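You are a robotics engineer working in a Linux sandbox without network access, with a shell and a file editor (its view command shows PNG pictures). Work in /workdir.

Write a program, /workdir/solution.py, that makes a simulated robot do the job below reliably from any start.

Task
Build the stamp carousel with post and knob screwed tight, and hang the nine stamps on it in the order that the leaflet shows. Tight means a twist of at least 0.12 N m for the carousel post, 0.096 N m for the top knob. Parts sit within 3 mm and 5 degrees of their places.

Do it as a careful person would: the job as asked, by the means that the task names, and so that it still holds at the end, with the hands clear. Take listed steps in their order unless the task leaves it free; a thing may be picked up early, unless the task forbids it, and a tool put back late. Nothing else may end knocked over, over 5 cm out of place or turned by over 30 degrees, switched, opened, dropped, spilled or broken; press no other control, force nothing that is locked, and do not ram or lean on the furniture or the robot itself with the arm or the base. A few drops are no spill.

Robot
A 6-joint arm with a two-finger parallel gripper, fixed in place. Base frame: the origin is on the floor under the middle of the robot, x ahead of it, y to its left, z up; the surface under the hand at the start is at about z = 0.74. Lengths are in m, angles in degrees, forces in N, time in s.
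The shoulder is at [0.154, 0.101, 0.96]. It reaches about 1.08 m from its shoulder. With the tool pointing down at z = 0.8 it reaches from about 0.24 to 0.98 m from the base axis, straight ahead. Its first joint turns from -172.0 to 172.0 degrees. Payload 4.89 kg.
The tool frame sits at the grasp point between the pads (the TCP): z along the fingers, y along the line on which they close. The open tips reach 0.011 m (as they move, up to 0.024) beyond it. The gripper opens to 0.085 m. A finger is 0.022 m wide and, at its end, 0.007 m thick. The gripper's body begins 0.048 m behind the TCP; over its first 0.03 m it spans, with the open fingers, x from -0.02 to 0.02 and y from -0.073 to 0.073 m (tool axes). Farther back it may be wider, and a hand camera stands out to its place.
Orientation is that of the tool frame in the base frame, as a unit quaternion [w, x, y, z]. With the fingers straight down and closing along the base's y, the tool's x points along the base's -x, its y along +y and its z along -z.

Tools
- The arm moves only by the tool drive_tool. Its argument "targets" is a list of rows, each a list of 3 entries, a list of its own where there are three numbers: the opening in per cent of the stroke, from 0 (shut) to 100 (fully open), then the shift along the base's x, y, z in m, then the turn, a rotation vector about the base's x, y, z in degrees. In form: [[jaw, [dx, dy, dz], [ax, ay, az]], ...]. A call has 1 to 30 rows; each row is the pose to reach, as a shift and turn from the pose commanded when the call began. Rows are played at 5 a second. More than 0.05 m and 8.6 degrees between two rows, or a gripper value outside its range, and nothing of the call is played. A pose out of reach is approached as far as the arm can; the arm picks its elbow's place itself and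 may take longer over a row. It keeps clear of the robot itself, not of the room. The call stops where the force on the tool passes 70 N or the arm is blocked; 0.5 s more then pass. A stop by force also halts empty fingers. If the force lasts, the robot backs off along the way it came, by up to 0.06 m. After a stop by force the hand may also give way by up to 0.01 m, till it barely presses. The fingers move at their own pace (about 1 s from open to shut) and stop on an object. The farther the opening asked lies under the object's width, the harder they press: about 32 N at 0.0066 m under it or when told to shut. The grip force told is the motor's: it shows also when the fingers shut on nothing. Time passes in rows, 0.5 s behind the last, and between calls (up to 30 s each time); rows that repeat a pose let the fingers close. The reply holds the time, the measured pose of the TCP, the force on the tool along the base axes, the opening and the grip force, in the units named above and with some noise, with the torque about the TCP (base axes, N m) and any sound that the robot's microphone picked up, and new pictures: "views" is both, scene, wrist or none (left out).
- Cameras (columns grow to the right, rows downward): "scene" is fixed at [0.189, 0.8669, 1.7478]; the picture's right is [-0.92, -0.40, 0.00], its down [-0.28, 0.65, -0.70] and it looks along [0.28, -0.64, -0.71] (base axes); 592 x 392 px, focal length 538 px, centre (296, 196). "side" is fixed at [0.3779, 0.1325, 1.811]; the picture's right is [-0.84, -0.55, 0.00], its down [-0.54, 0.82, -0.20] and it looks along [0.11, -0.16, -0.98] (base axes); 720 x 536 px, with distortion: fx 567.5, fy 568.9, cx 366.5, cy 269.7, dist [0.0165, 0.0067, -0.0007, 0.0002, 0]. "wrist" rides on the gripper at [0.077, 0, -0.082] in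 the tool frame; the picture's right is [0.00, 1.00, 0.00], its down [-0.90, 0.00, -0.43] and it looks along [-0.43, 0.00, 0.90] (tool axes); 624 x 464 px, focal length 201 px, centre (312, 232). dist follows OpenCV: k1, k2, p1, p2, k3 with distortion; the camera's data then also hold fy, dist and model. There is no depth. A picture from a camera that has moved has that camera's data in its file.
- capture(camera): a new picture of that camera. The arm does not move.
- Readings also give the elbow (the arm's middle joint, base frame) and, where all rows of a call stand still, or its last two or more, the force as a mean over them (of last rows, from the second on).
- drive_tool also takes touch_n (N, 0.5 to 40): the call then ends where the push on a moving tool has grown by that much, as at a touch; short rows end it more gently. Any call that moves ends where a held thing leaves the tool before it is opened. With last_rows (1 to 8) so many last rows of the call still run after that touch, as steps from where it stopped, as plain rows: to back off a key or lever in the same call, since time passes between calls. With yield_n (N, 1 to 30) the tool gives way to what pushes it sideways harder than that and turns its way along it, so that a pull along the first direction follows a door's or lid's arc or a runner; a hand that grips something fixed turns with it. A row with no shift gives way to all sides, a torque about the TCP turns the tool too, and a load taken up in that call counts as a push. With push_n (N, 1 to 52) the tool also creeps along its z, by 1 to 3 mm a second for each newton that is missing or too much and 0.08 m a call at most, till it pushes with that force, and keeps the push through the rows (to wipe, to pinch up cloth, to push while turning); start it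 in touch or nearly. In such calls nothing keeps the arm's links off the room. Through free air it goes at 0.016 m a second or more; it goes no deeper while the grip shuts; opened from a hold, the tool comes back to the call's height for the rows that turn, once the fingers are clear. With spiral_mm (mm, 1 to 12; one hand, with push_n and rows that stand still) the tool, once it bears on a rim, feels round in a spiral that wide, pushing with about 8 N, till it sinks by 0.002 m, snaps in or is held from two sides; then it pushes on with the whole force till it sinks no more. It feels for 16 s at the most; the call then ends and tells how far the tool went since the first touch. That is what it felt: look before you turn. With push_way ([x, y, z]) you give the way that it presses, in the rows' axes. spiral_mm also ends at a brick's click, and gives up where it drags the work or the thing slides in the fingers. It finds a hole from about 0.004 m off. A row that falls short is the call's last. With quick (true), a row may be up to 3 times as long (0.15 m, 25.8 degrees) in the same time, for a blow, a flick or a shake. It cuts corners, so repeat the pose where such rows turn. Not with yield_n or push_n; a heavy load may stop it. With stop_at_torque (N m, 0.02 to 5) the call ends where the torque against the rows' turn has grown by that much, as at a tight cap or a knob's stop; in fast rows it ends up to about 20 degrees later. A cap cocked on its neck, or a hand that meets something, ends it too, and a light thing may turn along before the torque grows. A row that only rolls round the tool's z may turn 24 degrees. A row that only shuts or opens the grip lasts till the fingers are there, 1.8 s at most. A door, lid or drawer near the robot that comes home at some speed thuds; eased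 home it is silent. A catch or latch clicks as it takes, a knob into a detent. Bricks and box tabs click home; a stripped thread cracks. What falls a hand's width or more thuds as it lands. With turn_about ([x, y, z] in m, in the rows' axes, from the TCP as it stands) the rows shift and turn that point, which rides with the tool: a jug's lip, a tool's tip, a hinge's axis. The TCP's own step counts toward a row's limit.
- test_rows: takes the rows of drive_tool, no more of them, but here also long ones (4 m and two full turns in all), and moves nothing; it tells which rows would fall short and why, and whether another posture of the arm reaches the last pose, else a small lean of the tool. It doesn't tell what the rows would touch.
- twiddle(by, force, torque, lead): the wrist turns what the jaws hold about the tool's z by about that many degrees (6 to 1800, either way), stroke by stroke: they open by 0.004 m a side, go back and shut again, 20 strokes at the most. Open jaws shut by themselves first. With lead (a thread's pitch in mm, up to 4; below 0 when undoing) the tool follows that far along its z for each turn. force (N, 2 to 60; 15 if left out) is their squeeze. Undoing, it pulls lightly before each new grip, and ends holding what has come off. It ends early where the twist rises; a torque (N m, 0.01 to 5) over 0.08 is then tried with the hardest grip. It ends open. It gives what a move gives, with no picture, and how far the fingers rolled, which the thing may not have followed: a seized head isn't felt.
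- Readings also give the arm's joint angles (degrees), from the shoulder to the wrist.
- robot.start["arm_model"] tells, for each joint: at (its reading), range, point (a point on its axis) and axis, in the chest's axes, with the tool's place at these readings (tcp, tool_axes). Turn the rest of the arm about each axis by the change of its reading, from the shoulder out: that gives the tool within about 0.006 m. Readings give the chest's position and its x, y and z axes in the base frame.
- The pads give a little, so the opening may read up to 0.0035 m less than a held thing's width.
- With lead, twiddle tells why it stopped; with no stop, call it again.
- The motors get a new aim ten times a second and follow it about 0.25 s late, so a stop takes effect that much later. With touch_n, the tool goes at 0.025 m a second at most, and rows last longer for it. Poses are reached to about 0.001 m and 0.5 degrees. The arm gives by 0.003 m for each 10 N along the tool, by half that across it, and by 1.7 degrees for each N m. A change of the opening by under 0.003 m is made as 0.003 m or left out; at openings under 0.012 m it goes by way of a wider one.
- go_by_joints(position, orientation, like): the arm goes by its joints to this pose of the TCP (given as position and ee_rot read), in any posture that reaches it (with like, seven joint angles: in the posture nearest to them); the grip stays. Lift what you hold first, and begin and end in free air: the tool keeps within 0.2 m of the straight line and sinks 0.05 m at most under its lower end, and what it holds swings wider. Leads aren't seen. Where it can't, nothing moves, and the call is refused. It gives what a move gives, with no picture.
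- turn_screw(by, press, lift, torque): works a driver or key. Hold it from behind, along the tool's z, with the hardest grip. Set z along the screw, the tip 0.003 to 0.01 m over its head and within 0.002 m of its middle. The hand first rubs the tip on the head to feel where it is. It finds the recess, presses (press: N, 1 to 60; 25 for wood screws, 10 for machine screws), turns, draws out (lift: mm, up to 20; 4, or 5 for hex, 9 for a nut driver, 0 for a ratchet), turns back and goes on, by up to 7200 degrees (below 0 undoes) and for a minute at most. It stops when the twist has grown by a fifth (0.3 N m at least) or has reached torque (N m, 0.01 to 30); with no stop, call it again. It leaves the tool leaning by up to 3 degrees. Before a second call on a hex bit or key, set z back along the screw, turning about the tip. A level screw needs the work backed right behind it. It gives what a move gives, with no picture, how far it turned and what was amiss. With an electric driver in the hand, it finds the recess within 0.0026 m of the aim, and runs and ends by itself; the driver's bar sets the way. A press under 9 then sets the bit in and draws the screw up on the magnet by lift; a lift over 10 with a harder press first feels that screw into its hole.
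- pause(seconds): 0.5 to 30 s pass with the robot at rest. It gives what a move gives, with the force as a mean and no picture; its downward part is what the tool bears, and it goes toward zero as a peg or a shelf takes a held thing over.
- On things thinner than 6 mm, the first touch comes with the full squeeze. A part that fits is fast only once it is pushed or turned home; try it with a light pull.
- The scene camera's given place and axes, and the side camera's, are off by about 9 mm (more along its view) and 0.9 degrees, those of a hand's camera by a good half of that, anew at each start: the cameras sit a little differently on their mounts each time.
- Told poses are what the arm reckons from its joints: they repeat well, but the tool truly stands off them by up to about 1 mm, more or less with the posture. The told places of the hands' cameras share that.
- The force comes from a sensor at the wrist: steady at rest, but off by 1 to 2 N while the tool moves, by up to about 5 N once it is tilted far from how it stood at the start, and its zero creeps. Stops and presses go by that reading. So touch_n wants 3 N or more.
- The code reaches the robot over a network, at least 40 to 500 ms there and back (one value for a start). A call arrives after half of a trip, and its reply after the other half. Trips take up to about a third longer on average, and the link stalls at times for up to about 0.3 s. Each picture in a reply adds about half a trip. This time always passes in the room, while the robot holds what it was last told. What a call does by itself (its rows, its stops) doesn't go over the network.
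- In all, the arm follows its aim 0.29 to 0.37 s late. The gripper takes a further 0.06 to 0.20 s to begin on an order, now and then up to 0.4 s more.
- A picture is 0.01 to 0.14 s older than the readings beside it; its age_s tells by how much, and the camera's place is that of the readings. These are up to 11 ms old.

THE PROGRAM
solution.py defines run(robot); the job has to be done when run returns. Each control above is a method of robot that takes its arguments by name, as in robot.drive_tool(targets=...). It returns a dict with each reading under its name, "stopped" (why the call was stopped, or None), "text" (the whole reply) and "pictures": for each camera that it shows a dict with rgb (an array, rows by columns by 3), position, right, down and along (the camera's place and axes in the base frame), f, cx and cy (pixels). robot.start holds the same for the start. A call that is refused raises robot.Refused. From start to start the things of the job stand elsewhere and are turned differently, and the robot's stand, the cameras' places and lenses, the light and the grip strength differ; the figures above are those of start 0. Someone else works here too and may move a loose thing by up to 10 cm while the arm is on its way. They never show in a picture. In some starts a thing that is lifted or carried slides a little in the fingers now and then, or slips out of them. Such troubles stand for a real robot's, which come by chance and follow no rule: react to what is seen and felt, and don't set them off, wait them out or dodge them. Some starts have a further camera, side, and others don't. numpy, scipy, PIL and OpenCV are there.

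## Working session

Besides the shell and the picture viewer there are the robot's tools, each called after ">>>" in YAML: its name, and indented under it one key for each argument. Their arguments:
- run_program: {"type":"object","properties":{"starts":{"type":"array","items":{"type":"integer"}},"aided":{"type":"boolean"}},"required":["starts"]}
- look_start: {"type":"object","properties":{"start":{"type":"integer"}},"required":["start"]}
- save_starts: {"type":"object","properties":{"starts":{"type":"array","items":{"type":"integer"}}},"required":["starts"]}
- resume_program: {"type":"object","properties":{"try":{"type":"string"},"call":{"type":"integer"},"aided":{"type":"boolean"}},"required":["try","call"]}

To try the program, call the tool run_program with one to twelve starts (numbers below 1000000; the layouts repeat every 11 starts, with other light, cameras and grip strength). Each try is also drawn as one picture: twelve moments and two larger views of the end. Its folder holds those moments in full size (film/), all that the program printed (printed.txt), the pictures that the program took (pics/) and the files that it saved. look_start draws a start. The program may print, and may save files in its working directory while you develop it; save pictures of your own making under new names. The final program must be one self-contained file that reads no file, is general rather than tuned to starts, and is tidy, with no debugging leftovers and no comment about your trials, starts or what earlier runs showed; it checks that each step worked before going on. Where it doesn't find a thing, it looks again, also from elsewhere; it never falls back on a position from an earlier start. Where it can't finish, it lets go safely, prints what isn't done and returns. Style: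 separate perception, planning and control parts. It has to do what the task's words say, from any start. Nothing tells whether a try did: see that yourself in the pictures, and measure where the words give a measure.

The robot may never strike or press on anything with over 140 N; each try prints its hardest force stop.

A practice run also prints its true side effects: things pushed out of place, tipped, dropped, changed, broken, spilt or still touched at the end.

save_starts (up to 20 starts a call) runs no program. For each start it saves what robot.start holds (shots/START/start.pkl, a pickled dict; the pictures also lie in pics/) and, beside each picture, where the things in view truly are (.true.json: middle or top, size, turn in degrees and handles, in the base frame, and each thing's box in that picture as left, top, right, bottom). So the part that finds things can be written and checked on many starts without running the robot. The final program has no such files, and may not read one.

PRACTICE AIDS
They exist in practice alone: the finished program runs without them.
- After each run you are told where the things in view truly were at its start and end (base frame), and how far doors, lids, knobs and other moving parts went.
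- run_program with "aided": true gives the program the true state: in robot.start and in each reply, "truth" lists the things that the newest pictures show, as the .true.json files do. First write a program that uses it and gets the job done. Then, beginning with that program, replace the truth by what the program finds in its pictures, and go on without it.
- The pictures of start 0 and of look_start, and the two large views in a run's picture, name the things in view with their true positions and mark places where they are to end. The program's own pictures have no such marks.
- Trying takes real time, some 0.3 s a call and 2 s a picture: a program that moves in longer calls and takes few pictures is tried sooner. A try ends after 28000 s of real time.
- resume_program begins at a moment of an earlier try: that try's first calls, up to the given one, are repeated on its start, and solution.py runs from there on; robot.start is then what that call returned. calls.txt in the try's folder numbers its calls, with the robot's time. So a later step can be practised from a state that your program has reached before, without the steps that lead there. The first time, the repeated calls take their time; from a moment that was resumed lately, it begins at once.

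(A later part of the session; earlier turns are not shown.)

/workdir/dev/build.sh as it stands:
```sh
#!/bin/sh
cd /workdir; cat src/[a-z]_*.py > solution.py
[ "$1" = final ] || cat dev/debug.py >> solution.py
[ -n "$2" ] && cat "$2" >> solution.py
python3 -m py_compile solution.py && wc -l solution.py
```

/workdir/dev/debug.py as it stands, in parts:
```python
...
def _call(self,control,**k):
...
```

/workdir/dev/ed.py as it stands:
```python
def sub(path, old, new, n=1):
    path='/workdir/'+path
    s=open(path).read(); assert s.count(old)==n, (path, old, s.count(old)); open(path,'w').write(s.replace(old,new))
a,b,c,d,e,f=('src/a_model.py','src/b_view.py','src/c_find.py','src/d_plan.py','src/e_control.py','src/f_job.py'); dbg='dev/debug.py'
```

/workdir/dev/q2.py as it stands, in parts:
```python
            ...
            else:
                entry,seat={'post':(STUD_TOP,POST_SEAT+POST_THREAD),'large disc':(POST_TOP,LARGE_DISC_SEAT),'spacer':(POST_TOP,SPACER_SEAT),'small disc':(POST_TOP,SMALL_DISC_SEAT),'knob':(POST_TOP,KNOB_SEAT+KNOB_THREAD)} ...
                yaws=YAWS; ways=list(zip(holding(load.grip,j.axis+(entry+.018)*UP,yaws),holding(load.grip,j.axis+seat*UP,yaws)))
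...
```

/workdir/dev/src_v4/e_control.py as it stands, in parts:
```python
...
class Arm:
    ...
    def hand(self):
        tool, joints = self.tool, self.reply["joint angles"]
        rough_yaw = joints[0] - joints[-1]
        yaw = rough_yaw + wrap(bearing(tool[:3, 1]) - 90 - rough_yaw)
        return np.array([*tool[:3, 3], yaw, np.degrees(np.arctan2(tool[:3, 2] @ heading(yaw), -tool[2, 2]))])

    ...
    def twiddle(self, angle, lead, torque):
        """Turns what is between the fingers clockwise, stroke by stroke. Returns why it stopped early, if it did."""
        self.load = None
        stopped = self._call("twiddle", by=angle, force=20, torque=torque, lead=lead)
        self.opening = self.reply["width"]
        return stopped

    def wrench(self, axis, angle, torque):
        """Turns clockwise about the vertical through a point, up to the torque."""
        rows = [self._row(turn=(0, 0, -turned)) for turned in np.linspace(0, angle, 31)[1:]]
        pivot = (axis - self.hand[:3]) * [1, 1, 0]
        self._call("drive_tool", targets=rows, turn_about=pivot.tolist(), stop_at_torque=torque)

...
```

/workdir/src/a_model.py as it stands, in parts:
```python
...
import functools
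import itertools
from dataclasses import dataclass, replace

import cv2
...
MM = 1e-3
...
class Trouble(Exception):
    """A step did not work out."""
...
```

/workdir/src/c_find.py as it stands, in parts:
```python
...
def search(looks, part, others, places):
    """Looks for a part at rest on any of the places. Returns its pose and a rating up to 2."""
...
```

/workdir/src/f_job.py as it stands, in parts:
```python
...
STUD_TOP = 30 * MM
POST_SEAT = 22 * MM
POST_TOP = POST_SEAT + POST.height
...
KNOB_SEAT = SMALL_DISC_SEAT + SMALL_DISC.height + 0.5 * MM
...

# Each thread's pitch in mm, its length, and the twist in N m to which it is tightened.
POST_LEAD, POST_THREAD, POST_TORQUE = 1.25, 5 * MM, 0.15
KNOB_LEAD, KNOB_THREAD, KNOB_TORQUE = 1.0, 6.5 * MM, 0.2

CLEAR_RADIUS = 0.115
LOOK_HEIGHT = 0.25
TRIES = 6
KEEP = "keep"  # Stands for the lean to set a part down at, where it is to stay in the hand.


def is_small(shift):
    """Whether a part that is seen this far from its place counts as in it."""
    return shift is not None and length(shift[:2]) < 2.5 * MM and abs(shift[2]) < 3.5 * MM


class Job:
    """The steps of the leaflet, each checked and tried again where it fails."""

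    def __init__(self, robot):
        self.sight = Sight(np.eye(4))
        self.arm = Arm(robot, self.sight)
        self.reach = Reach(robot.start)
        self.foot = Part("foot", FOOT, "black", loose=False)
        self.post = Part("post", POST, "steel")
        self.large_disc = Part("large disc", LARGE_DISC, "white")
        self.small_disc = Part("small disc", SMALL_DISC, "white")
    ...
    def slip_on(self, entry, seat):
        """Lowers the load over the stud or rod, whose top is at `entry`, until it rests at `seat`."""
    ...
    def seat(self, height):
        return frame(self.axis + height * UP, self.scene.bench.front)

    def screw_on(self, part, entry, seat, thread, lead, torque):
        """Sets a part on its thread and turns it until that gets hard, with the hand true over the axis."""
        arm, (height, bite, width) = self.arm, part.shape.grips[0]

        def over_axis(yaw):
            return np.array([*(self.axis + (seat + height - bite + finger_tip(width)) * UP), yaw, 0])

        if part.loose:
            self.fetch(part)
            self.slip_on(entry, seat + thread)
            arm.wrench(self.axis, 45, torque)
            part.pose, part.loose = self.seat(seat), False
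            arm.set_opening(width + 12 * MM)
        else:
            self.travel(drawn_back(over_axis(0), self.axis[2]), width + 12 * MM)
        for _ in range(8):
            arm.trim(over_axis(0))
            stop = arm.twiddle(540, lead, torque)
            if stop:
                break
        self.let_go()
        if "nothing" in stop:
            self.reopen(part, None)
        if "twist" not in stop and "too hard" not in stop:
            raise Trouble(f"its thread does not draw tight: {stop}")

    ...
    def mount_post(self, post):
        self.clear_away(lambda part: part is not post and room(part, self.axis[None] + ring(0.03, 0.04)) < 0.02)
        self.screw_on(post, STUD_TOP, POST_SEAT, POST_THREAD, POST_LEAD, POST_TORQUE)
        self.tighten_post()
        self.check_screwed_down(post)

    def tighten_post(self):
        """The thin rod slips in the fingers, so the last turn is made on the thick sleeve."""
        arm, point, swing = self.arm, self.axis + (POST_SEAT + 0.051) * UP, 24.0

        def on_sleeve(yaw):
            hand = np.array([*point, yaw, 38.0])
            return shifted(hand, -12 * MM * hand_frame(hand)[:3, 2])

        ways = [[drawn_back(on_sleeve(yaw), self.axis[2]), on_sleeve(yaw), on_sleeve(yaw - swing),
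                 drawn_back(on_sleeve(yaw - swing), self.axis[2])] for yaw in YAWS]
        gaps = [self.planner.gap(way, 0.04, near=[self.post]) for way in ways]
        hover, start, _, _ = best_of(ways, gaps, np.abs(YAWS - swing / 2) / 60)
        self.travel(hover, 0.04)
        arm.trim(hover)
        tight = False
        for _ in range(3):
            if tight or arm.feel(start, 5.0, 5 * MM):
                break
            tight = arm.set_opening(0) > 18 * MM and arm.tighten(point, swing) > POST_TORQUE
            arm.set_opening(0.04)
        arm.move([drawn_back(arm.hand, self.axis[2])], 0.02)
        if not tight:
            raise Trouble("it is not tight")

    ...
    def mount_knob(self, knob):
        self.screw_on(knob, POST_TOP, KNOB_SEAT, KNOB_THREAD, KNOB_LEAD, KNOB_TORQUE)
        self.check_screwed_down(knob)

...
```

```bash
cd /workdir && grep -h "twiddle" runs/0[12]*/log.txt | grep ", 0\.9[67][0-9]*\] \[" | sed 's/.*\] 0\.0[0-9]* //' | grep -v "^ 540" | sed 's/ [0-9.]* \[.*//' | sort | uniq -c; grep -h "twiddle" runs/0[12]*/log.txt | grep ", 0\.9[12][0-9]*\] \[" | sed 's/.*\] 0\.0[0-9]* //' | grep -v "^ 540" | sed 's/ [0-9.]* \[.*//' | sort | uniq -c; grep -h " tighten " runs/01[5-9]*/log.txt runs/02*/log.txt | awk '{print $5}' | sort | uniq -c | tr '\n' ' '; grep -l "crack" runs/*/log.txt
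```

```text
      8 
      1 the grip shut on nothing
     40 the twist at the wrist rose to the torque asked for
     12 
      1 it turns too hard, or the strokes slip, at about 0.09 N m
      5 it turns too hard, or the strokes slip, at about 0.10 N m
      4 it turns too hard, or the strokes slip, at about 0.11 N m
     10 it turns too hard, or the strokes slip, at about 0.12 N m
      2 it turns too hard, or the strokes slip, at about 0.13 N m
      4 it turns too hard, or the strokes slip, at about 0.14 N m
     27 the twist at the wrist rose to the torque asked for
      1 0.17       1 0.18       1 0.20       1 0.21       1 0.23       2 0.24       1 0.25       1 0.26       4 0.27       2 0.28       1 0.29       2 0.31       1 0.32       1 0.33       1 0.35       1 0.43       4 False      11 True 
```

```bash
cd /workdir && cat > /tmp/e.py <<'EOF'
exec(open('/workdir/dev/ed.py').read())
sub(a,'import itertools\n','import itertools\nimport re\n')
sub(e,'''        """Turns what is between the fingers clockwise, stroke by stroke. Returns why it stopped early, if it did."""
        self.load = None
        stopped = self._call("twiddle", by=angle, force=20, torque=torque, lead=lead)
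        self.opening = self.reply["width"]
        return stopped
''','''        """Turns what is between the fingers clockwise, stroke by stroke.

        Returns why it stopped early, if it did, and the twist that it met there.
        """
        self.load = None
        stopped = self._call("twiddle", by=angle, force=20, torque=torque, lead=lead)
        self.opening = self.reply["width"]
        slip = re.search(r"about (\\d+\\.\\d+) N m", stopped)
        return stopped, float(slip[1]) if slip else torque * ("twist" in stopped)
''')
sub(f,'''# Each thread's pitch in mm, its length, and the twist in N m to which it is tightened.
POST_LEAD, POST_THREAD, POST_TORQUE = 1.25, 5 * MM, 0.15
KNOB_LEAD, KNOB_THREAD, KNOB_TORQUE = 1.0, 6.5 * MM, 0.2

CLEAR_RADIUS = 0.115
LOOK_HEIGHT = 0.25
TRIES = 6
KEEP = "keep"  # Stands for the lean to set a part down at, where it is to stay in the hand.

''','''CLEAR_RADIUS = 0.115
LOOK_HEIGHT = 0.25
TRIES = 6
KEEP = "keep"  # Stands for the lean to set a part down at, where it is to stay in the hand.


@dataclass(frozen=True)
class Thread:
    """Where a screwed part comes on and where it ends, its thread, and the twists asked for and accepted."""
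    entry: float
    seat: float
    travel: float
    lead_mm: float
    torque: float
    least_torque: float


POST_THREAD = Thread(STUD_TOP, POST_SEAT, travel=5 * MM, lead_mm=1.25, torque=0.15, least_torque=0.05)
KNOB_THREAD = Thread(POST_TOP, KNOB_SEAT, travel=6.5 * MM, lead_mm=1.0, torque=0.2, least_torque=0.125)

''')
sub(f,'''    def screw_on(self, part, entry, seat, thread, lead, torque):''','''    def screw_on(self, part, thread):''')
sub(f,'''(seat + height - bite''','''(thread.seat + height - bite''')
sub(f,'''            self.slip_on(entry, seat + thread)
            arm.wrench(self.axis, 45, torque)
            part.pose, part.loose = self.seat(seat), False
''','''            self.slip_on(thread.entry, thread.seat + thread.travel)
            arm.wrench(self.axis, 45, thread.torque)
            part.pose, part.loose = self.seat(thread.seat), False
''')
sub(f,'''            stop = arm.twiddle(540, lead, torque)''','''            stop, twist = arm.twiddle(540, thread.lead_mm, thread.torque)''')
sub(f,'''        if "twist" not in stop and "too hard" not in stop:
            raise Trouble(f"its thread does not draw tight: {stop}")''','''        if twist < thread.least_torque:
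            raise Trouble(f"its thread does not draw tight: {stop or 'it turns on and on'}")''')
sub(f,'''self.screw_on(post, STUD_TOP, POST_SEAT, POST_THREAD, POST_LEAD, POST_TORQUE)''','''self.screw_on(post, POST_THREAD)''')
sub(f,'''self.screw_on(knob, POST_TOP, KNOB_SEAT, KNOB_THREAD, KNOB_LEAD, KNOB_TORQUE)''','''self.screw_on(knob, KNOB_THREAD)''')
sub(f,'''> POST_TORQUE''','''> POST_THREAD.torque''')
EOF
python3 /tmp/e.py; sed -i 's/+POST_THREAD/+POST_THREAD.travel/;s/+KNOB_THREAD/+KNOB_THREAD.travel/' dev/q2.py; grep -n '.\{121,\}' src/*.py; grep -n "POST_TORQUE\|KNOB_TORQUE\|_LEAD" src/*.py; sh dev/build.sh
```

```text
2313 solution.py
```

>>> run_program:
  starts: [71,72,73,74,75,76,77,78,79,80,81]
  aided: true

```text
start 71: the program ran to its end; ended at 1439 s after 432 calls; force stops 0; side effects: none; picture: runs/028_start71/film.png
truly, at the start (base frame, m): spacer tube middle [0.494, 0.1, 0.781], turned -140.0 degrees; large slotted disc middle [0.683, 0.152, 0.756], turned -90.0 degrees; red wooden stamp middle [0.487, -0.226, 0.78], turned -72.0 degrees; orange wooden stamp middle [0.524, 0.156, 0.78], turned -94.0 degrees; yellow wooden stamp middle [0.664, -0.45, 0.753], turned 11.0 degrees; green wooden stamp middle [0.563, 0.266, 0.78], turned 167.0 degrees; blue wooden stamp middle [0.545, 0.001, 0.78], turned 26.0 degrees; small slotted disc middle [0.524, -0.39, 0.756], turned 46.0 degrees; pink wooden stamp middle [0.552, 0.066, 0.78], turned 51.0 degrees; purple wooden stamp middle [0.784, -0.31, 0.78], turned -105.0 degrees; teal wooden stamp middle [0.772, -0.116, 0.78], turned -92.0 degrees; white wooden stamp middle [0.695, 0.29, 0.78], turned -65.0 degrees; carousel post middle [0.742, -0.163, 0.835], turned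 -90.0 degrees; top knob middle [0.543, -0.167, 0.759], turned 90.0 degrees; carousel foot middle [0.647, -0.048, 0.761], turned -90.0 degrees; green work board middle [0.637, -0.048, 0.748], turned -90.0 degrees
truly, at the end (base frame, m): spacer tube middle [0.647, -0.048, 0.883], turned -140.0 degrees; large slotted disc middle [0.647, -0.048, 0.838], turned -158.0 degrees; red wooden stamp middle [0.576, -0.053, 0.819], turned -142.0 degrees; orange wooden stamp middle [0.63, -0.116, 0.819], turned 26.0 degrees; yellow wooden stamp middle [0.706, -0.085, 0.819], turned -42.0 degrees; green wooden stamp middle [0.701, -0.003, 0.819], turned 96.0 degrees; blue wooden stamp middle [0.621, 0.017, 0.819], turned -102.0 degrees; small slotted disc middle [0.647, -0.048, 0.928], turned 4.0 degrees; pink wooden stamp middle [0.6, -0.051, 0.909], turned -34.0 degrees; purple wooden stamp middle [0.65, -0.093, 0.909], turned -9.0 degrees; teal wooden stamp middle [0.693, -0.044, 0.909], turned -145.0 degrees; white wooden stamp middle [0.644, -0.002, 0.909], turned -150.0 degrees; carousel post middle [0.647, -0.048, 0.857], turned -76.0 degrees; top knob middle [0.647, -0.048, 0.952], turned 92.0 degrees; carousel foot middle [0.647, -0.048, 0.761], turned -91.0 degrees; green work board middle [0.637, -0.048, 0.748], turned -90.0 degrees
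The carousel is built and all nine stamps hang on it.

start 72: the program ran to its end; ended at 1105 s after 353 calls; force stops 0; side effects: none; picture: runs/028_start72/film.png
truly, at the start (base frame, m): spacer tube middle [0.862, 0.042, 0.781], turned -90.0 degrees; large slotted disc middle [0.817, 0.19, 0.756], turned -4.0 degrees; red wooden stamp middle [0.662, -0.151, 0.78], turned -149.0 degrees; orange wooden stamp middle [0.61, 0.172, 0.78], turned 23.0 degrees; yellow wooden stamp middle [0.862, -0.11, 0.78], turned -36.0 degrees; green wooden stamp middle [0.818, 0.06, 0.78], turned -113.0 degrees; blue wooden stamp middle [0.658, -0.257, 0.78], turned 59.0 degrees; small slotted disc middle [0.787, -0.273, 0.756], turned -90.0 degrees; pink wooden stamp middle [0.658, 0.198, 0.78], turned -2.0 degrees; purple wooden stamp middle [0.586, -0.334, 0.78], turned 71.0 degrees; teal wooden stamp middle [0.65, -0.01, 0.78], turned -158.0 degrees; white wooden stamp middle [0.695, 0.27, 0.78], turned -90.0 degrees; carousel post middle [0.842, -0.163, 0.835], turned -90.0 degrees; top knob middle [0.874, -0.393, 0.759], turned -145.0 degrees
truly, at the end (base frame, m): spacer tube middle [0.746, -0.048, 0.883], turned -90.0 degrees; large slotted disc middle [0.747, -0.048, 0.838], turned -90.0 degrees; red wooden stamp middle [0.676, -0.047, 0.819], turned 148.0 degrees; orange wooden stamp middle [0.724, -0.114, 0.819], turned -72.0 degrees; yellow wooden stamp middle [0.803, -0.089, 0.819], turned 153.0 degrees; green wooden stamp middle [0.803, -0.007, 0.819], turned -154.0 degrees; blue wooden stamp middle [0.725, 0.019, 0.819], turned -40.0 degrees; small slotted disc middle [0.747, -0.048, 0.928], turned -90.0 degrees; pink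 wooden stamp middle [0.701, -0.048, 0.909], turned 88.0 degrees; purple wooden stamp middle [0.746, -0.095, 0.909], turned -19.0 degrees; teal wooden stamp middle [0.793, -0.048, 0.909], turned 98.0 degrees; white wooden stamp middle [0.747, -0.002, 0.909], turned -137.0 degrees; carousel post middle [0.747, -0.048, 0.857], turned -75.0 degrees; top knob middle [0.747, -0.048, 0.952], turned -144.0 degrees; carousel foot middle [0.747, -0.048, 0.761], turned -90.0 degrees; green work board middle [0.737, -0.048, 0.748], turned -90.0 degrees
The carousel is built and all nine stamps hang on it.

start 73: the program ran to its end; ended at 1373 s after 473 calls; force stops 0; side effects: none; picture: runs/028_start73/film.png
truly, at the start (base frame, m): spacer tube middle [0.854, 0.139, 0.781], turned -171.0 degrees; large slotted disc middle [0.788, 0.31, 0.756], turned -71.0 degrees; red wooden stamp middle [0.836, -0.349, 0.753], turned -170.0 degrees; orange wooden stamp middle [0.597, 0.202, 0.78], turned -35.0 degrees; yellow wooden stamp middle [0.632, -0.086, 0.78], turned 116.0 degrees; green wooden stamp middle [0.627, 0.347, 0.78], turned -90.0 degrees; blue wooden stamp middle [0.72, -0.352, 0.753], turned -177.0 degrees; small slotted disc middle [0.749, -0.201, 0.756], turned -6.0 degrees; pink wooden stamp middle [0.631, 0.269, 0.78], turned -114.0 degrees; purple wooden stamp middle [0.656, -0.342, 0.753], turned -2.0 degrees; teal wooden stamp middle [0.619, 0.045, 0.78], turned -98.0 degrees; white wooden stamp middle [0.625, 0.111, 0.78], turned 32.0 degrees; carousel post middle [0.842, -0.063, 0.835], turned -90.0 degrees; top knob middle [0.867, 0.03, 0.759], turned -21.0 degrees; carousel foot middle [0.747, 0.052, 0.761], turned -90.0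 degrees; green work board middle [0.737, 0.052, 0.748], turned -90.0 degrees
truly, at the end (base frame, m): spacer tube middle [0.748, 0.052, 0.883], turned -172.0 degrees; large slotted disc middle [0.748, 0.052, 0.838], turned -19.0 degrees; red wooden stamp middle [0.677, 0.053, 0.819], turned -168.0 degrees; orange wooden stamp middle [0.725, -0.014, 0.819], turned -98.0 degrees; green wooden stamp middle [0.804, 0.092, 0.819], turned -113.0 degrees; blue wooden stamp middle [0.727, 0.118, 0.819], turned -158.0 degrees; small slotted disc middle [0.748, 0.051, 0.928], turned 1.0 degrees; pink wooden stamp middle [0.702, 0.051, 0.909], turned -23.0 degrees; purple wooden stamp middle [0.748, 0.005, 0.909], turned -13.0 degrees; teal wooden stamp middle [0.795, 0.051, 0.909], turned -21.0 degrees; white wooden stamp middle [0.748, 0.097, 0.909], turned -52.0 degrees; carousel post middle [0.748, 0.052, 0.857], turned -76.0 degrees; top knob middle [0.748, 0.052, 0.952], turned 83.0 degrees; carousel foot middle [0.748, 0.052, 0.761], turned -91.0 degrees; green work board middle [0.737, 0.052, 0.748], turned -90.0 degrees
The carousel is built and all nine stamps hang on it.

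start 74: the program ran to its end; ended at 1659 s after 500 calls; force stops 0; side effects: none; picture: runs/028_start74/film.png
truly, at the start (base frame, m): spacer tube middle [0.862, 0.042, 0.781], turned -90.0 degrees; large slotted disc middle [0.783, 0.152, 0.756], turned -90.0 degrees; red wooden stamp middle [0.591, -0.169, 0.78], turned 169.0 degrees; orange wooden stamp middle [0.608, 0.051, 0.78], turned -60.0 degrees; yellow wooden stamp middle [0.679, -0.184, 0.78], turned 149.0 degrees; green wooden stamp middle [0.657, 0.079, 0.78], turned 104.0 degrees; blue wooden stamp middle [0.597, -0.002, 0.78], turned -146.0 degrees; small slotted disc middle [0.787, -0.273, 0.756], turned -90.0 degrees; pink wooden stamp middle [0.663, 0.132, 0.78], turned 73.0 degrees; purple wooden stamp middle [0.844, -0.451, 0.753], turned 6.0 degrees; teal wooden stamp middle [0.885, -0.179, 0.78], turned -29.0 degrees; white wooden stamp middle [0.81, 0.354, 0.753], turned -179.0 degrees; carousel post middle [0.842, -0.163, 0.835], turned -90.0 degrees; top knob middle [0.639, -0.378, 0.759], turned 106.0 degrees
truly, at the end (base frame, m): spacer tube middle [0.746, -0.047, 0.883], turned -74.0 degrees; large slotted disc middle [0.748, -0.047, 0.838], turned -90.0 degrees; red wooden stamp middle [0.677, -0.047, 0.819], turned 95.0 degrees; orange wooden stamp middle [0.726, -0.113, 0.819], turned -123.0 degrees; yellow wooden stamp middle [0.804, -0.087, 0.819], turned 68.0 degrees; green wooden stamp middle [0.803, -0.005, 0.819], turned 68.0 degrees; blue wooden stamp middle [0.725, 0.02, 0.819], turned 22.0 degrees; small slotted disc middle [0.746, -0.046, 0.928], turned -89.0 degrees; pink wooden stamp middle [0.699, -0.048, 0.909], turned -11.0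 degrees; purple wooden stamp middle [0.747, -0.093, 0.909], turned -102.0 degrees; teal wooden stamp middle [0.792, -0.046, 0.909], turned -119.0 degrees; white wooden stamp middle [0.745, 0.0, 0.909], turned 167.0 degrees; carousel post middle [0.747, -0.047, 0.857], turned -91.0 degrees; top knob middle [0.747, -0.047, 0.952], turned 24.0 degrees; carousel foot middle [0.747, -0.047, 0.761], turned -92.0 degrees; green work board middle [0.737, -0.048, 0.748], turned -90.0 degrees
small disc: the fingers did not close on it.
knob: it does not lie in the fingers as it should.
purple stamp: it slipped out of the fingers.
The carousel is built and all nine stamps hang on it.

start 75: the program ran to its end; ended at 1214 s after 399 calls; force stops 0; side effects: none; picture: runs/028_start75/film.png
truly, at the start (base frame, m): spacer tube middle [0.862, 0.042, 0.781], turned -90.0 degrees; large slotted disc middle [0.783, 0.152, 0.756], turned -90.0 degrees; red wooden stamp middle [0.632, -0.084, 0.78], turned -39.0 degrees; orange wooden stamp middle [0.638, 0.042, 0.78], turned -41.0 degrees; yellow wooden stamp middle [0.679, -0.337, 0.78], turned -101.0 degrees; green wooden stamp middle [0.627, 0.247, 0.78], turned -90.0 degrees; blue wooden stamp middle [0.871, -0.008, 0.78], turned -2.0 degrees; small slotted disc middle [0.834, -0.259, 0.756], turned 1.0 degrees; pink wooden stamp middle [0.612, 0.142, 0.78], turned 169.0 degrees; purple wooden stamp middle [0.69, -0.243, 0.78], turned -85.0 degrees; teal wooden stamp middle [0.588, 0.093, 0.78], turned 83.0 degrees; white wooden stamp middle [0.669, 0.346, 0.753], turned 3.0 degrees; carousel post middle [0.842, -0.163, 0.835], turned -90.0 degrees; top knob middle [0.889, -0.384, 0.759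], turned 106.0 degrees
truly, at the end (base frame, m): spacer tube middle [0.748, -0.049, 0.883], turned -74.0 degrees; large slotted disc middle [0.747, -0.05, 0.838], turned -162.0 degrees; red wooden stamp middle [0.677, -0.05, 0.819], turned -128.0 degrees; orange wooden stamp middle [0.726, -0.116, 0.819], turned -105.0 degrees; yellow wooden stamp middle [0.804, -0.09, 0.819], turned 179.0 degrees; green wooden stamp middle [0.803, -0.008, 0.819], turned -144.0 degrees; blue wooden stamp middle [0.725, 0.017, 0.819], turned -120.0 degrees; small slotted disc middle [0.748, -0.049, 0.928], turned 1.0 degrees; pink wooden stamp middle [0.701, -0.051, 0.909], turned 79.0 degrees; purple wooden stamp middle [0.748, -0.096, 0.909], turned -174.0 degrees; teal wooden stamp middle [0.793, -0.049, 0.909], turned -7.0 degrees; white wooden stamp middle [0.747, -0.004, 0.909], turned 14.0 degrees; carousel post middle [0.747, -0.049, 0.857], turned -89.0 degrees; top knob middle [0.747, -0.049, 0.952], turned 106.0 degrees; carousel foot middle [0.747, -0.049, 0.761], turned -90.0 degrees; green work board middle [0.737, -0.048, 0.748], turned -90.0 degrees
The carousel is built and all nine stamps hang on it.

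start 76: the program ran to its end; ended at 1396 s after 398 calls; force stops 0; side effects: none; picture: runs/028_start76/film.png
truly, at the start (base frame, m): spacer tube middle [0.912, -0.008, 0.781], turned -90.0 degrees; large slotted disc middle [0.833, 0.102, 0.756], turned -90.0 degrees; red wooden stamp middle [0.92, -0.287, 0.78], turned -24.0 degrees; orange wooden stamp middle [0.712, 0.029, 0.78], turned -146.0 degrees; yellow wooden stamp middle [0.659, -0.301, 0.78], turned 99.0 degrees; green wooden stamp middle [0.649, 0.216, 0.78], turned -115.0 degrees; blue wooden stamp middle [0.908, -0.433, 0.78], turned -84.0 degrees; small slotted disc middle [0.784, -0.268, 0.756], turned -6.0 degrees; pink wooden stamp middle [0.668, 0.15, 0.78], turned -36.0 degrees; purple wooden stamp middle [0.688, -0.231, 0.78], turned -84.0 degrees; teal wooden stamp middle [0.672, -0.177, 0.78], turned -163.0 degrees; white wooden stamp middle [0.741, 0.234, 0.78], turned 24.0 degrees; carousel post middle [0.892, -0.213, 0.835], turned -90.0 degrees; top knob middle [0.935, -0.366, 0.759], turned -79.0 degrees
truly, at the end (base frame, m): spacer tube middle [0.797, -0.098, 0.883], turned -71.0 degrees; large slotted disc middle [0.797, -0.098, 0.838], turned -161.0 degrees; red wooden stamp middle [0.727, -0.099, 0.819], turned -98.0 degrees; orange wooden stamp middle [0.776, -0.165, 0.819], turned 151.0 degrees; yellow wooden stamp middle [0.854, -0.138, 0.819], turned 18.0 degrees; green wooden stamp middle [0.853, -0.056, 0.819], turned -171.0 degrees; blue wooden stamp middle [0.774, -0.031, 0.819], turned -150.0 degrees; small slotted disc middle [0.797, -0.098, 0.928], turned -1.0 degrees; pink wooden stamp middle [0.75, -0.098, 0.909], turned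 53.0 degrees; purple wooden stamp middle [0.796, -0.145, 0.909], turned 6.0 degrees; teal wooden stamp middle [0.843, -0.099, 0.909], turned 122.0 degrees; white wooden stamp middle [0.797, -0.053, 0.909], turned -59.0 degrees; carousel post middle [0.797, -0.098, 0.857], turned -91.0 degrees; top knob middle [0.797, -0.098, 0.952], turned -86.0 degrees; carousel foot middle [0.797, -0.098, 0.761], turned -91.0 degrees; green work board middle [0.787, -0.098, 0.748], turned -90.0 degrees
The carousel is built and all nine stamps hang on it.

start 77: the program ran to its end; ended at 1277 s after 439 calls; force stops 0; side effects: none; picture: runs/028_start77/film.png
truly, at the start (base frame, m): spacer tube middle [0.712, 0.092, 0.781], turned -90.0 degrees; large slotted disc middle [0.633, 0.202, 0.756], turned -90.0 degrees; red wooden stamp middle [0.557, -0.108, 0.78], turned 58.0 degrees; orange wooden stamp middle [0.497, 0.116, 0.78], turned 59.0 degrees; yellow wooden stamp middle [0.703, -0.398, 0.753], turned 177.0 degrees; green wooden stamp middle [0.494, 0.282, 0.78], turned -44.0 degrees; blue wooden stamp middle [0.44, 0.064, 0.78], turned -35.0 degrees; small slotted disc middle [0.637, -0.223, 0.756], turned -90.0 degrees; pink wooden stamp middle [0.517, 0.221, 0.78], turned 25.0 degrees; purple wooden stamp middle [0.467, -0.27, 0.78], turned -5.0 degrees; teal wooden stamp middle [0.499, -0.078, 0.78], turned -98.0 degrees; white wooden stamp middle [0.435, 0.35, 0.78], turned -32.0 degrees; carousel post middle [0.692, -0.113, 0.835], turned -90.0 degrees; top knob middle [0.653, -0.371, 0.753], turned -159.0 degrees
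truly, at the end (base frame, m): spacer tube middle [0.596, 0.003, 0.883], turned -74.0 degrees; large slotted disc middle [0.598, 0.003, 0.838], turned -90.0 degrees; red wooden stamp middle [0.528, 0.003, 0.819], turned -19.0 degrees; orange wooden stamp middle [0.576, -0.064, 0.819], turned -4.0 degrees; yellow wooden stamp middle [0.654, -0.038, 0.819], turned 67.0 degrees; green wooden stamp middle [0.654, 0.044, 0.819], turned -98.0 degrees; blue wooden stamp middle [0.575, 0.069, 0.819], turned 132.0 degrees; small slotted disc middle [0.597, 0.003, 0.928], turned -89.0 degrees; pink wooden stamp middle [0.551, 0.002, 0.909], turned -64.0 degrees; purple wooden stamp middle [0.597, -0.043, 0.909], turned -95.0 degrees; teal wooden stamp middle [0.643, 0.004, 0.909], turned 172.0 degrees; white wooden stamp middle [0.596, 0.049, 0.909], turned -75.0 degrees; carousel post middle [0.597, 0.003, 0.857], turned -91.0 degrees; top knob middle [0.597, 0.003, 0.952], turned -113.0 degrees; carousel foot middle [0.597, 0.003, 0.761], turned -91.0 degrees; green work board middle [0.587, 0.002, 0.748], turned -90.0 degrees
The carousel is built and all nine stamps hang on it.

start 78: the program ran to its end; ended at 1270 s after 388 calls; force stops 0; side effects: none; picture: runs/028_start78/film.png
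truly, at the start (base frame, m): spacer tube middle [0.812, -0.008, 0.781], turned -90.0 degrees; large slotted disc middle [0.733, 0.102, 0.756], turned -90.0 degrees; red wooden stamp middle [0.807, -0.436, 0.78], turned 59.0 degrees; orange wooden stamp middle [0.616, 0.001, 0.78], turned -39.0 degrees; yellow wooden stamp middle [0.618, -0.217, 0.78], turned -64.0 degrees; green wooden stamp middle [0.577, 0.197, 0.78], turned -90.0 degrees; blue wooden stamp middle [0.543, -0.211, 0.78], turned -96.0 degrees; small slotted disc middle [0.737, -0.323, 0.756], turned -90.0 degrees; pink wooden stamp middle [0.597, 0.139, 0.78], turned 31.0 degrees; purple wooden stamp middle [0.831, -0.316, 0.78], turned 2.0 degrees; teal wooden stamp middle [0.602, -0.1, 0.78], turned 74.0 degrees; white wooden stamp middle [0.536, 0.145, 0.78], turned 61.0 degrees; carousel post middle [0.792, -0.213, 0.835], turned -90.0 degrees; top knob middle [0.747, -0.431, 0.759], turned 116.0 degrees; carousel foot middle [0.697, -0.098, 0.761], turned -90.0 degrees; green work board middle [0.687, -0.098, 0.748], turned -90.0 degrees
truly, at the end (base frame, m): spacer tube middle [0.696, -0.097, 0.883], turned -106.0 degrees; large slotted disc middle [0.697, -0.097, 0.838], turned -163.0 degrees; red wooden stamp middle [0.627, -0.096, 0.819], turned -3.0 degrees; orange wooden stamp middle [0.674, -0.163, 0.819], turned -105.0 degrees; yellow wooden stamp middle [0.753, -0.139, 0.819], turned -144.0 degrees; green wooden stamp middle [0.754, -0.056, 0.819], turned -114.0 degrees; blue wooden stamp middle [0.676, -0.03, 0.819], turned 145.0 degrees; small slotted disc middle [0.696, -0.097, 0.928], turned -90.0 degrees; pink wooden stamp middle [0.65, -0.097, 0.909], turned -59.0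 degrees; purple wooden stamp middle [0.696, -0.143, 0.909], turned -88.0 degrees; teal wooden stamp middle [0.742, -0.098, 0.909], turned -32.0 degrees; white wooden stamp middle [0.696, -0.051, 0.909], turned 148.0 degrees; carousel post middle [0.697, -0.097, 0.857], turned -91.0 degrees; top knob middle [0.697, -0.097, 0.952], turned 112.0 degrees; carousel foot middle [0.697, -0.097, 0.761], turned -91.0 degrees; green work board middle [0.687, -0.098, 0.748], turned -90.0 degrees
The carousel is built and all nine stamps hang on it.

start 79: the program ran to its end; ended at 1265 s after 412 calls; force stops 0; side effects: none; picture: runs/028_start79/film.png
truly, at the start (base frame, m): spacer tube middle [0.58, -0.012, 0.781], turned -80.0 degrees; large slotted disc middle [0.683, 0.102, 0.756], turned -90.0 degrees; red wooden stamp middle [0.485, -0.336, 0.78], turned 100.0 degrees; orange wooden stamp middle [0.511, 0.013, 0.78], turned -4.0 degrees; yellow wooden stamp middle [0.595, -0.269, 0.78], turned -22.0 degrees; green wooden stamp middle [0.527, 0.197, 0.78], turned -90.0 degrees; blue wooden stamp middle [0.791, -0.271, 0.78], turned 59.0 degrees; small slotted disc middle [0.687, -0.323, 0.756], turned -90.0 degrees; pink wooden stamp middle [0.517, 0.073, 0.78], turned -160.0 degrees; purple wooden stamp middle [0.56, -0.339, 0.78], turned 15.0 degrees; teal wooden stamp middle [0.519, -0.215, 0.78], turned 156.0 degrees; white wooden stamp middle [0.604, 0.243, 0.78], turned -177.0 degrees; carousel post middle [0.742, -0.213, 0.835], turned -90.0 degrees; top knob middle [0.773, -0.098, 0.759], turned 154.0 degrees; carousel foot middle [0.647, -0.098, 0.761], turned -90.0 degrees; green work board middle [0.637, -0.098, 0.748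], turned -90.0 degrees
truly, at the end (base frame, m): spacer tube middle [0.646, -0.096, 0.883], turned -80.0 degrees; large slotted disc middle [0.647, -0.097, 0.838], turned -163.0 degrees; red wooden stamp middle [0.577, -0.095, 0.819], turned 42.0 degrees; orange wooden stamp middle [0.624, -0.163, 0.819], turned 111.0 degrees; yellow wooden stamp middle [0.703, -0.139, 0.819], turned 55.0 degrees; green wooden stamp middle [0.705, -0.056, 0.819], turned -158.0 degrees; blue wooden stamp middle [0.627, -0.029, 0.819], turned -38.0 degrees; small slotted disc middle [0.647, -0.097, 0.928], turned -91.0 degrees; pink wooden stamp middle [0.601, -0.096, 0.909], turned 108.0 degrees; purple wooden stamp middle [0.647, -0.143, 0.909], turned 102.0 degrees; teal wooden stamp middle [0.693, -0.097, 0.909], turned 65.0 degrees; white wooden stamp middle [0.647, -0.05, 0.909], turned 139.0 degrees; carousel post middle [0.647, -0.097, 0.857], turned -124.0 degrees; top knob middle [0.647, -0.097, 0.952], turned 112.0 degrees; carousel foot middle [0.647, -0.097, 0.761], turned -91.0 degrees; green work board middle [0.637, -0.098, 0.748], turned -90.0 degrees
red stamp: it slipped out of the fingers.
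The carousel is built and all nine stamps hang on it.

start 80: the program ran to its end; ended at 1257 s after 373 calls; force stops 0; side effects: none; picture: runs/028_start80/film.png
truly, at the start (base frame, m): spacer tube middle [0.641, 0.104, 0.781], turned -158.0 degrees; large slotted disc middle [0.793, 0.216, 0.756], turned -138.0 degrees; red wooden stamp middle [0.885, -0.119, 0.78], turned 111.0 degrees; orange wooden stamp middle [0.647, 0.054, 0.78], turned 149.0 degrees; yellow wooden stamp middle [0.65, -0.115, 0.78], turned 109.0 degrees; green wooden stamp middle [0.602, 0.247, 0.78], turned 176.0 degrees; blue wooden stamp middle [0.595, -0.17, 0.78], turned 168.0 degrees; small slotted disc middle [0.704, -0.216, 0.756], turned -12.0 degrees; pink wooden stamp middle [0.593, 0.145, 0.78], turned -137.0 degrees; purple wooden stamp middle [0.732, -0.336, 0.78], turned 155.0 degrees; teal wooden stamp middle [0.6, -0.291, 0.78], turned -134.0 degrees; white wooden stamp middle [0.6, 0.295, 0.78], turned 92.0 degrees; carousel post middle [0.842, -0.163, 0.835], turned -90.0 degrees; top knob middle [0.881, -0.32, 0.759], turned 14.0 degrees; carousel foot middle [0.747, -0.048, 0.761], turned -90.0 degrees; green work board middle [0.737, -0.048, 0.748], turned -90.0 degrees
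truly, at the end (base frame, m): spacer tube middle [0.747, -0.048, 0.883], turned -155.0 degrees; large slotted disc middle [0.748, -0.048, 0.838], turned -18.0 degrees; red wooden stamp middle [0.678, -0.048, 0.819], turned 36.0 degrees; orange wooden stamp middle [0.725, -0.115, 0.819], turned 83.0 degrees; yellow wooden stamp middle [0.804, -0.09, 0.819], turned 28.0 degrees; green wooden stamp middle [0.805, -0.008, 0.819], turned 106.0 degrees; blue wooden stamp middle [0.726, 0.018, 0.819], turned 96.0 degrees; small slotted disc middle [0.748, -0.049, 0.928], turned 0.0 degrees; pink wooden stamp middle [0.702, -0.048, 0.909], turned 132.0 degrees; purple wooden stamp middle [0.747, -0.095, 0.909], turned -115.0 degrees; teal wooden stamp middle [0.793, -0.049, 0.909], turned 133.0 degrees; white wooden stamp middle [0.747, -0.002, 0.909], turned 47.0 degrees; carousel post middle [0.747, -0.049, 0.857], turned -74.0 degrees; top knob middle [0.747, -0.049, 0.952], turned -1.0 degrees; carousel foot middle [0.747, -0.049, 0.761], turned -90.0 degrees; green work board middle [0.737, -0.048, 0.748], turned -90.0 degrees
small disc: the fingers did not close on it.
The carousel is built and all nine stamps hang on it.

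start 81: the program ran to its end; ended at 1291 s after 403 calls; force stops 0; side effects: none; picture: runs/028_start81/film.png
truly, at the start (base frame, m): spacer tube middle [0.523, 0.273, 0.781], turned -42.0 degrees; large slotted disc middle [0.683, 0.252, 0.756], turned -90.0 degrees; red wooden stamp middle [0.486, -0.06, 0.78], turned -114.0 degrees; orange wooden stamp middle [0.537, 0.217, 0.78], turned -90.0 degrees; yellow wooden stamp middle [0.57, -0.045, 0.78], turned -117.0 degrees; green wooden stamp middle [0.527, 0.347, 0.78], turned -90.0 degrees; blue wooden stamp middle [0.759, 0.088, 0.78], turned -79.0 degrees; small slotted disc middle [0.648, -0.271, 0.756], turned -60.0 degrees; pink wooden stamp middle [0.515, 0.128, 0.78], turned 33.0 degrees; purple wooden stamp middle [0.523, -0.291, 0.78], turned -137.0 degrees; teal wooden stamp middle [0.493, 0.037, 0.78], turned -169.0 degrees; white wooden stamp middle [0.622, 0.393, 0.78], turned 165.0 degrees; carousel post middle [0.742, -0.063, 0.835], turned -90.0 degrees; top knob middle [0.781, -0.32, 0.753], turned 66.0 degrees; carousel foot middle [0.647, 0.052, 0.761], turned -90.0 degrees; green work board middle [0.637, 0.052, 0.748], turned -90.0 degrees
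truly, at the end (base frame, m): spacer tube middle [0.643, 0.052, 0.883], turned -43.0 degrees; large slotted disc middle [0.644, 0.052, 0.838], turned -90.0 degrees; red wooden stamp middle [0.573, 0.052, 0.819], turned 176.0 degrees; orange wooden stamp middle [0.622, -0.015, 0.819], turned -154.0 degrees; yellow wooden stamp middle [0.7, 0.011, 0.819], turned 162.0 degrees; green wooden stamp middle [0.7, 0.093, 0.819], turned -158.0 degrees; blue wooden stamp middle [0.621, 0.119, 0.819], turned -16.0 degrees; small slotted disc middle [0.643, 0.052, 0.928], turned -90.0 degrees; pink wooden stamp middle [0.597, 0.053, 0.909], turned -57.0 degrees; purple wooden stamp middle [0.643, 0.006, 0.909], turned -49.0 degrees; teal wooden stamp middle [0.689, 0.051, 0.909], turned -96.0 degrees; white wooden stamp middle [0.643, 0.098, 0.909], turned 77.0 degrees; carousel post middle [0.643, 0.053, 0.857], turned -70.0 degrees; top knob middle [0.643, 0.053, 0.952], turned 116.0 degrees; carousel foot middle [0.643, 0.053, 0.761], turned -85.0 degrees; green work board middle [0.637, 0.052, 0.748], turned -90.0 degrees
The carousel is built and all nine stamps hang on it.
```

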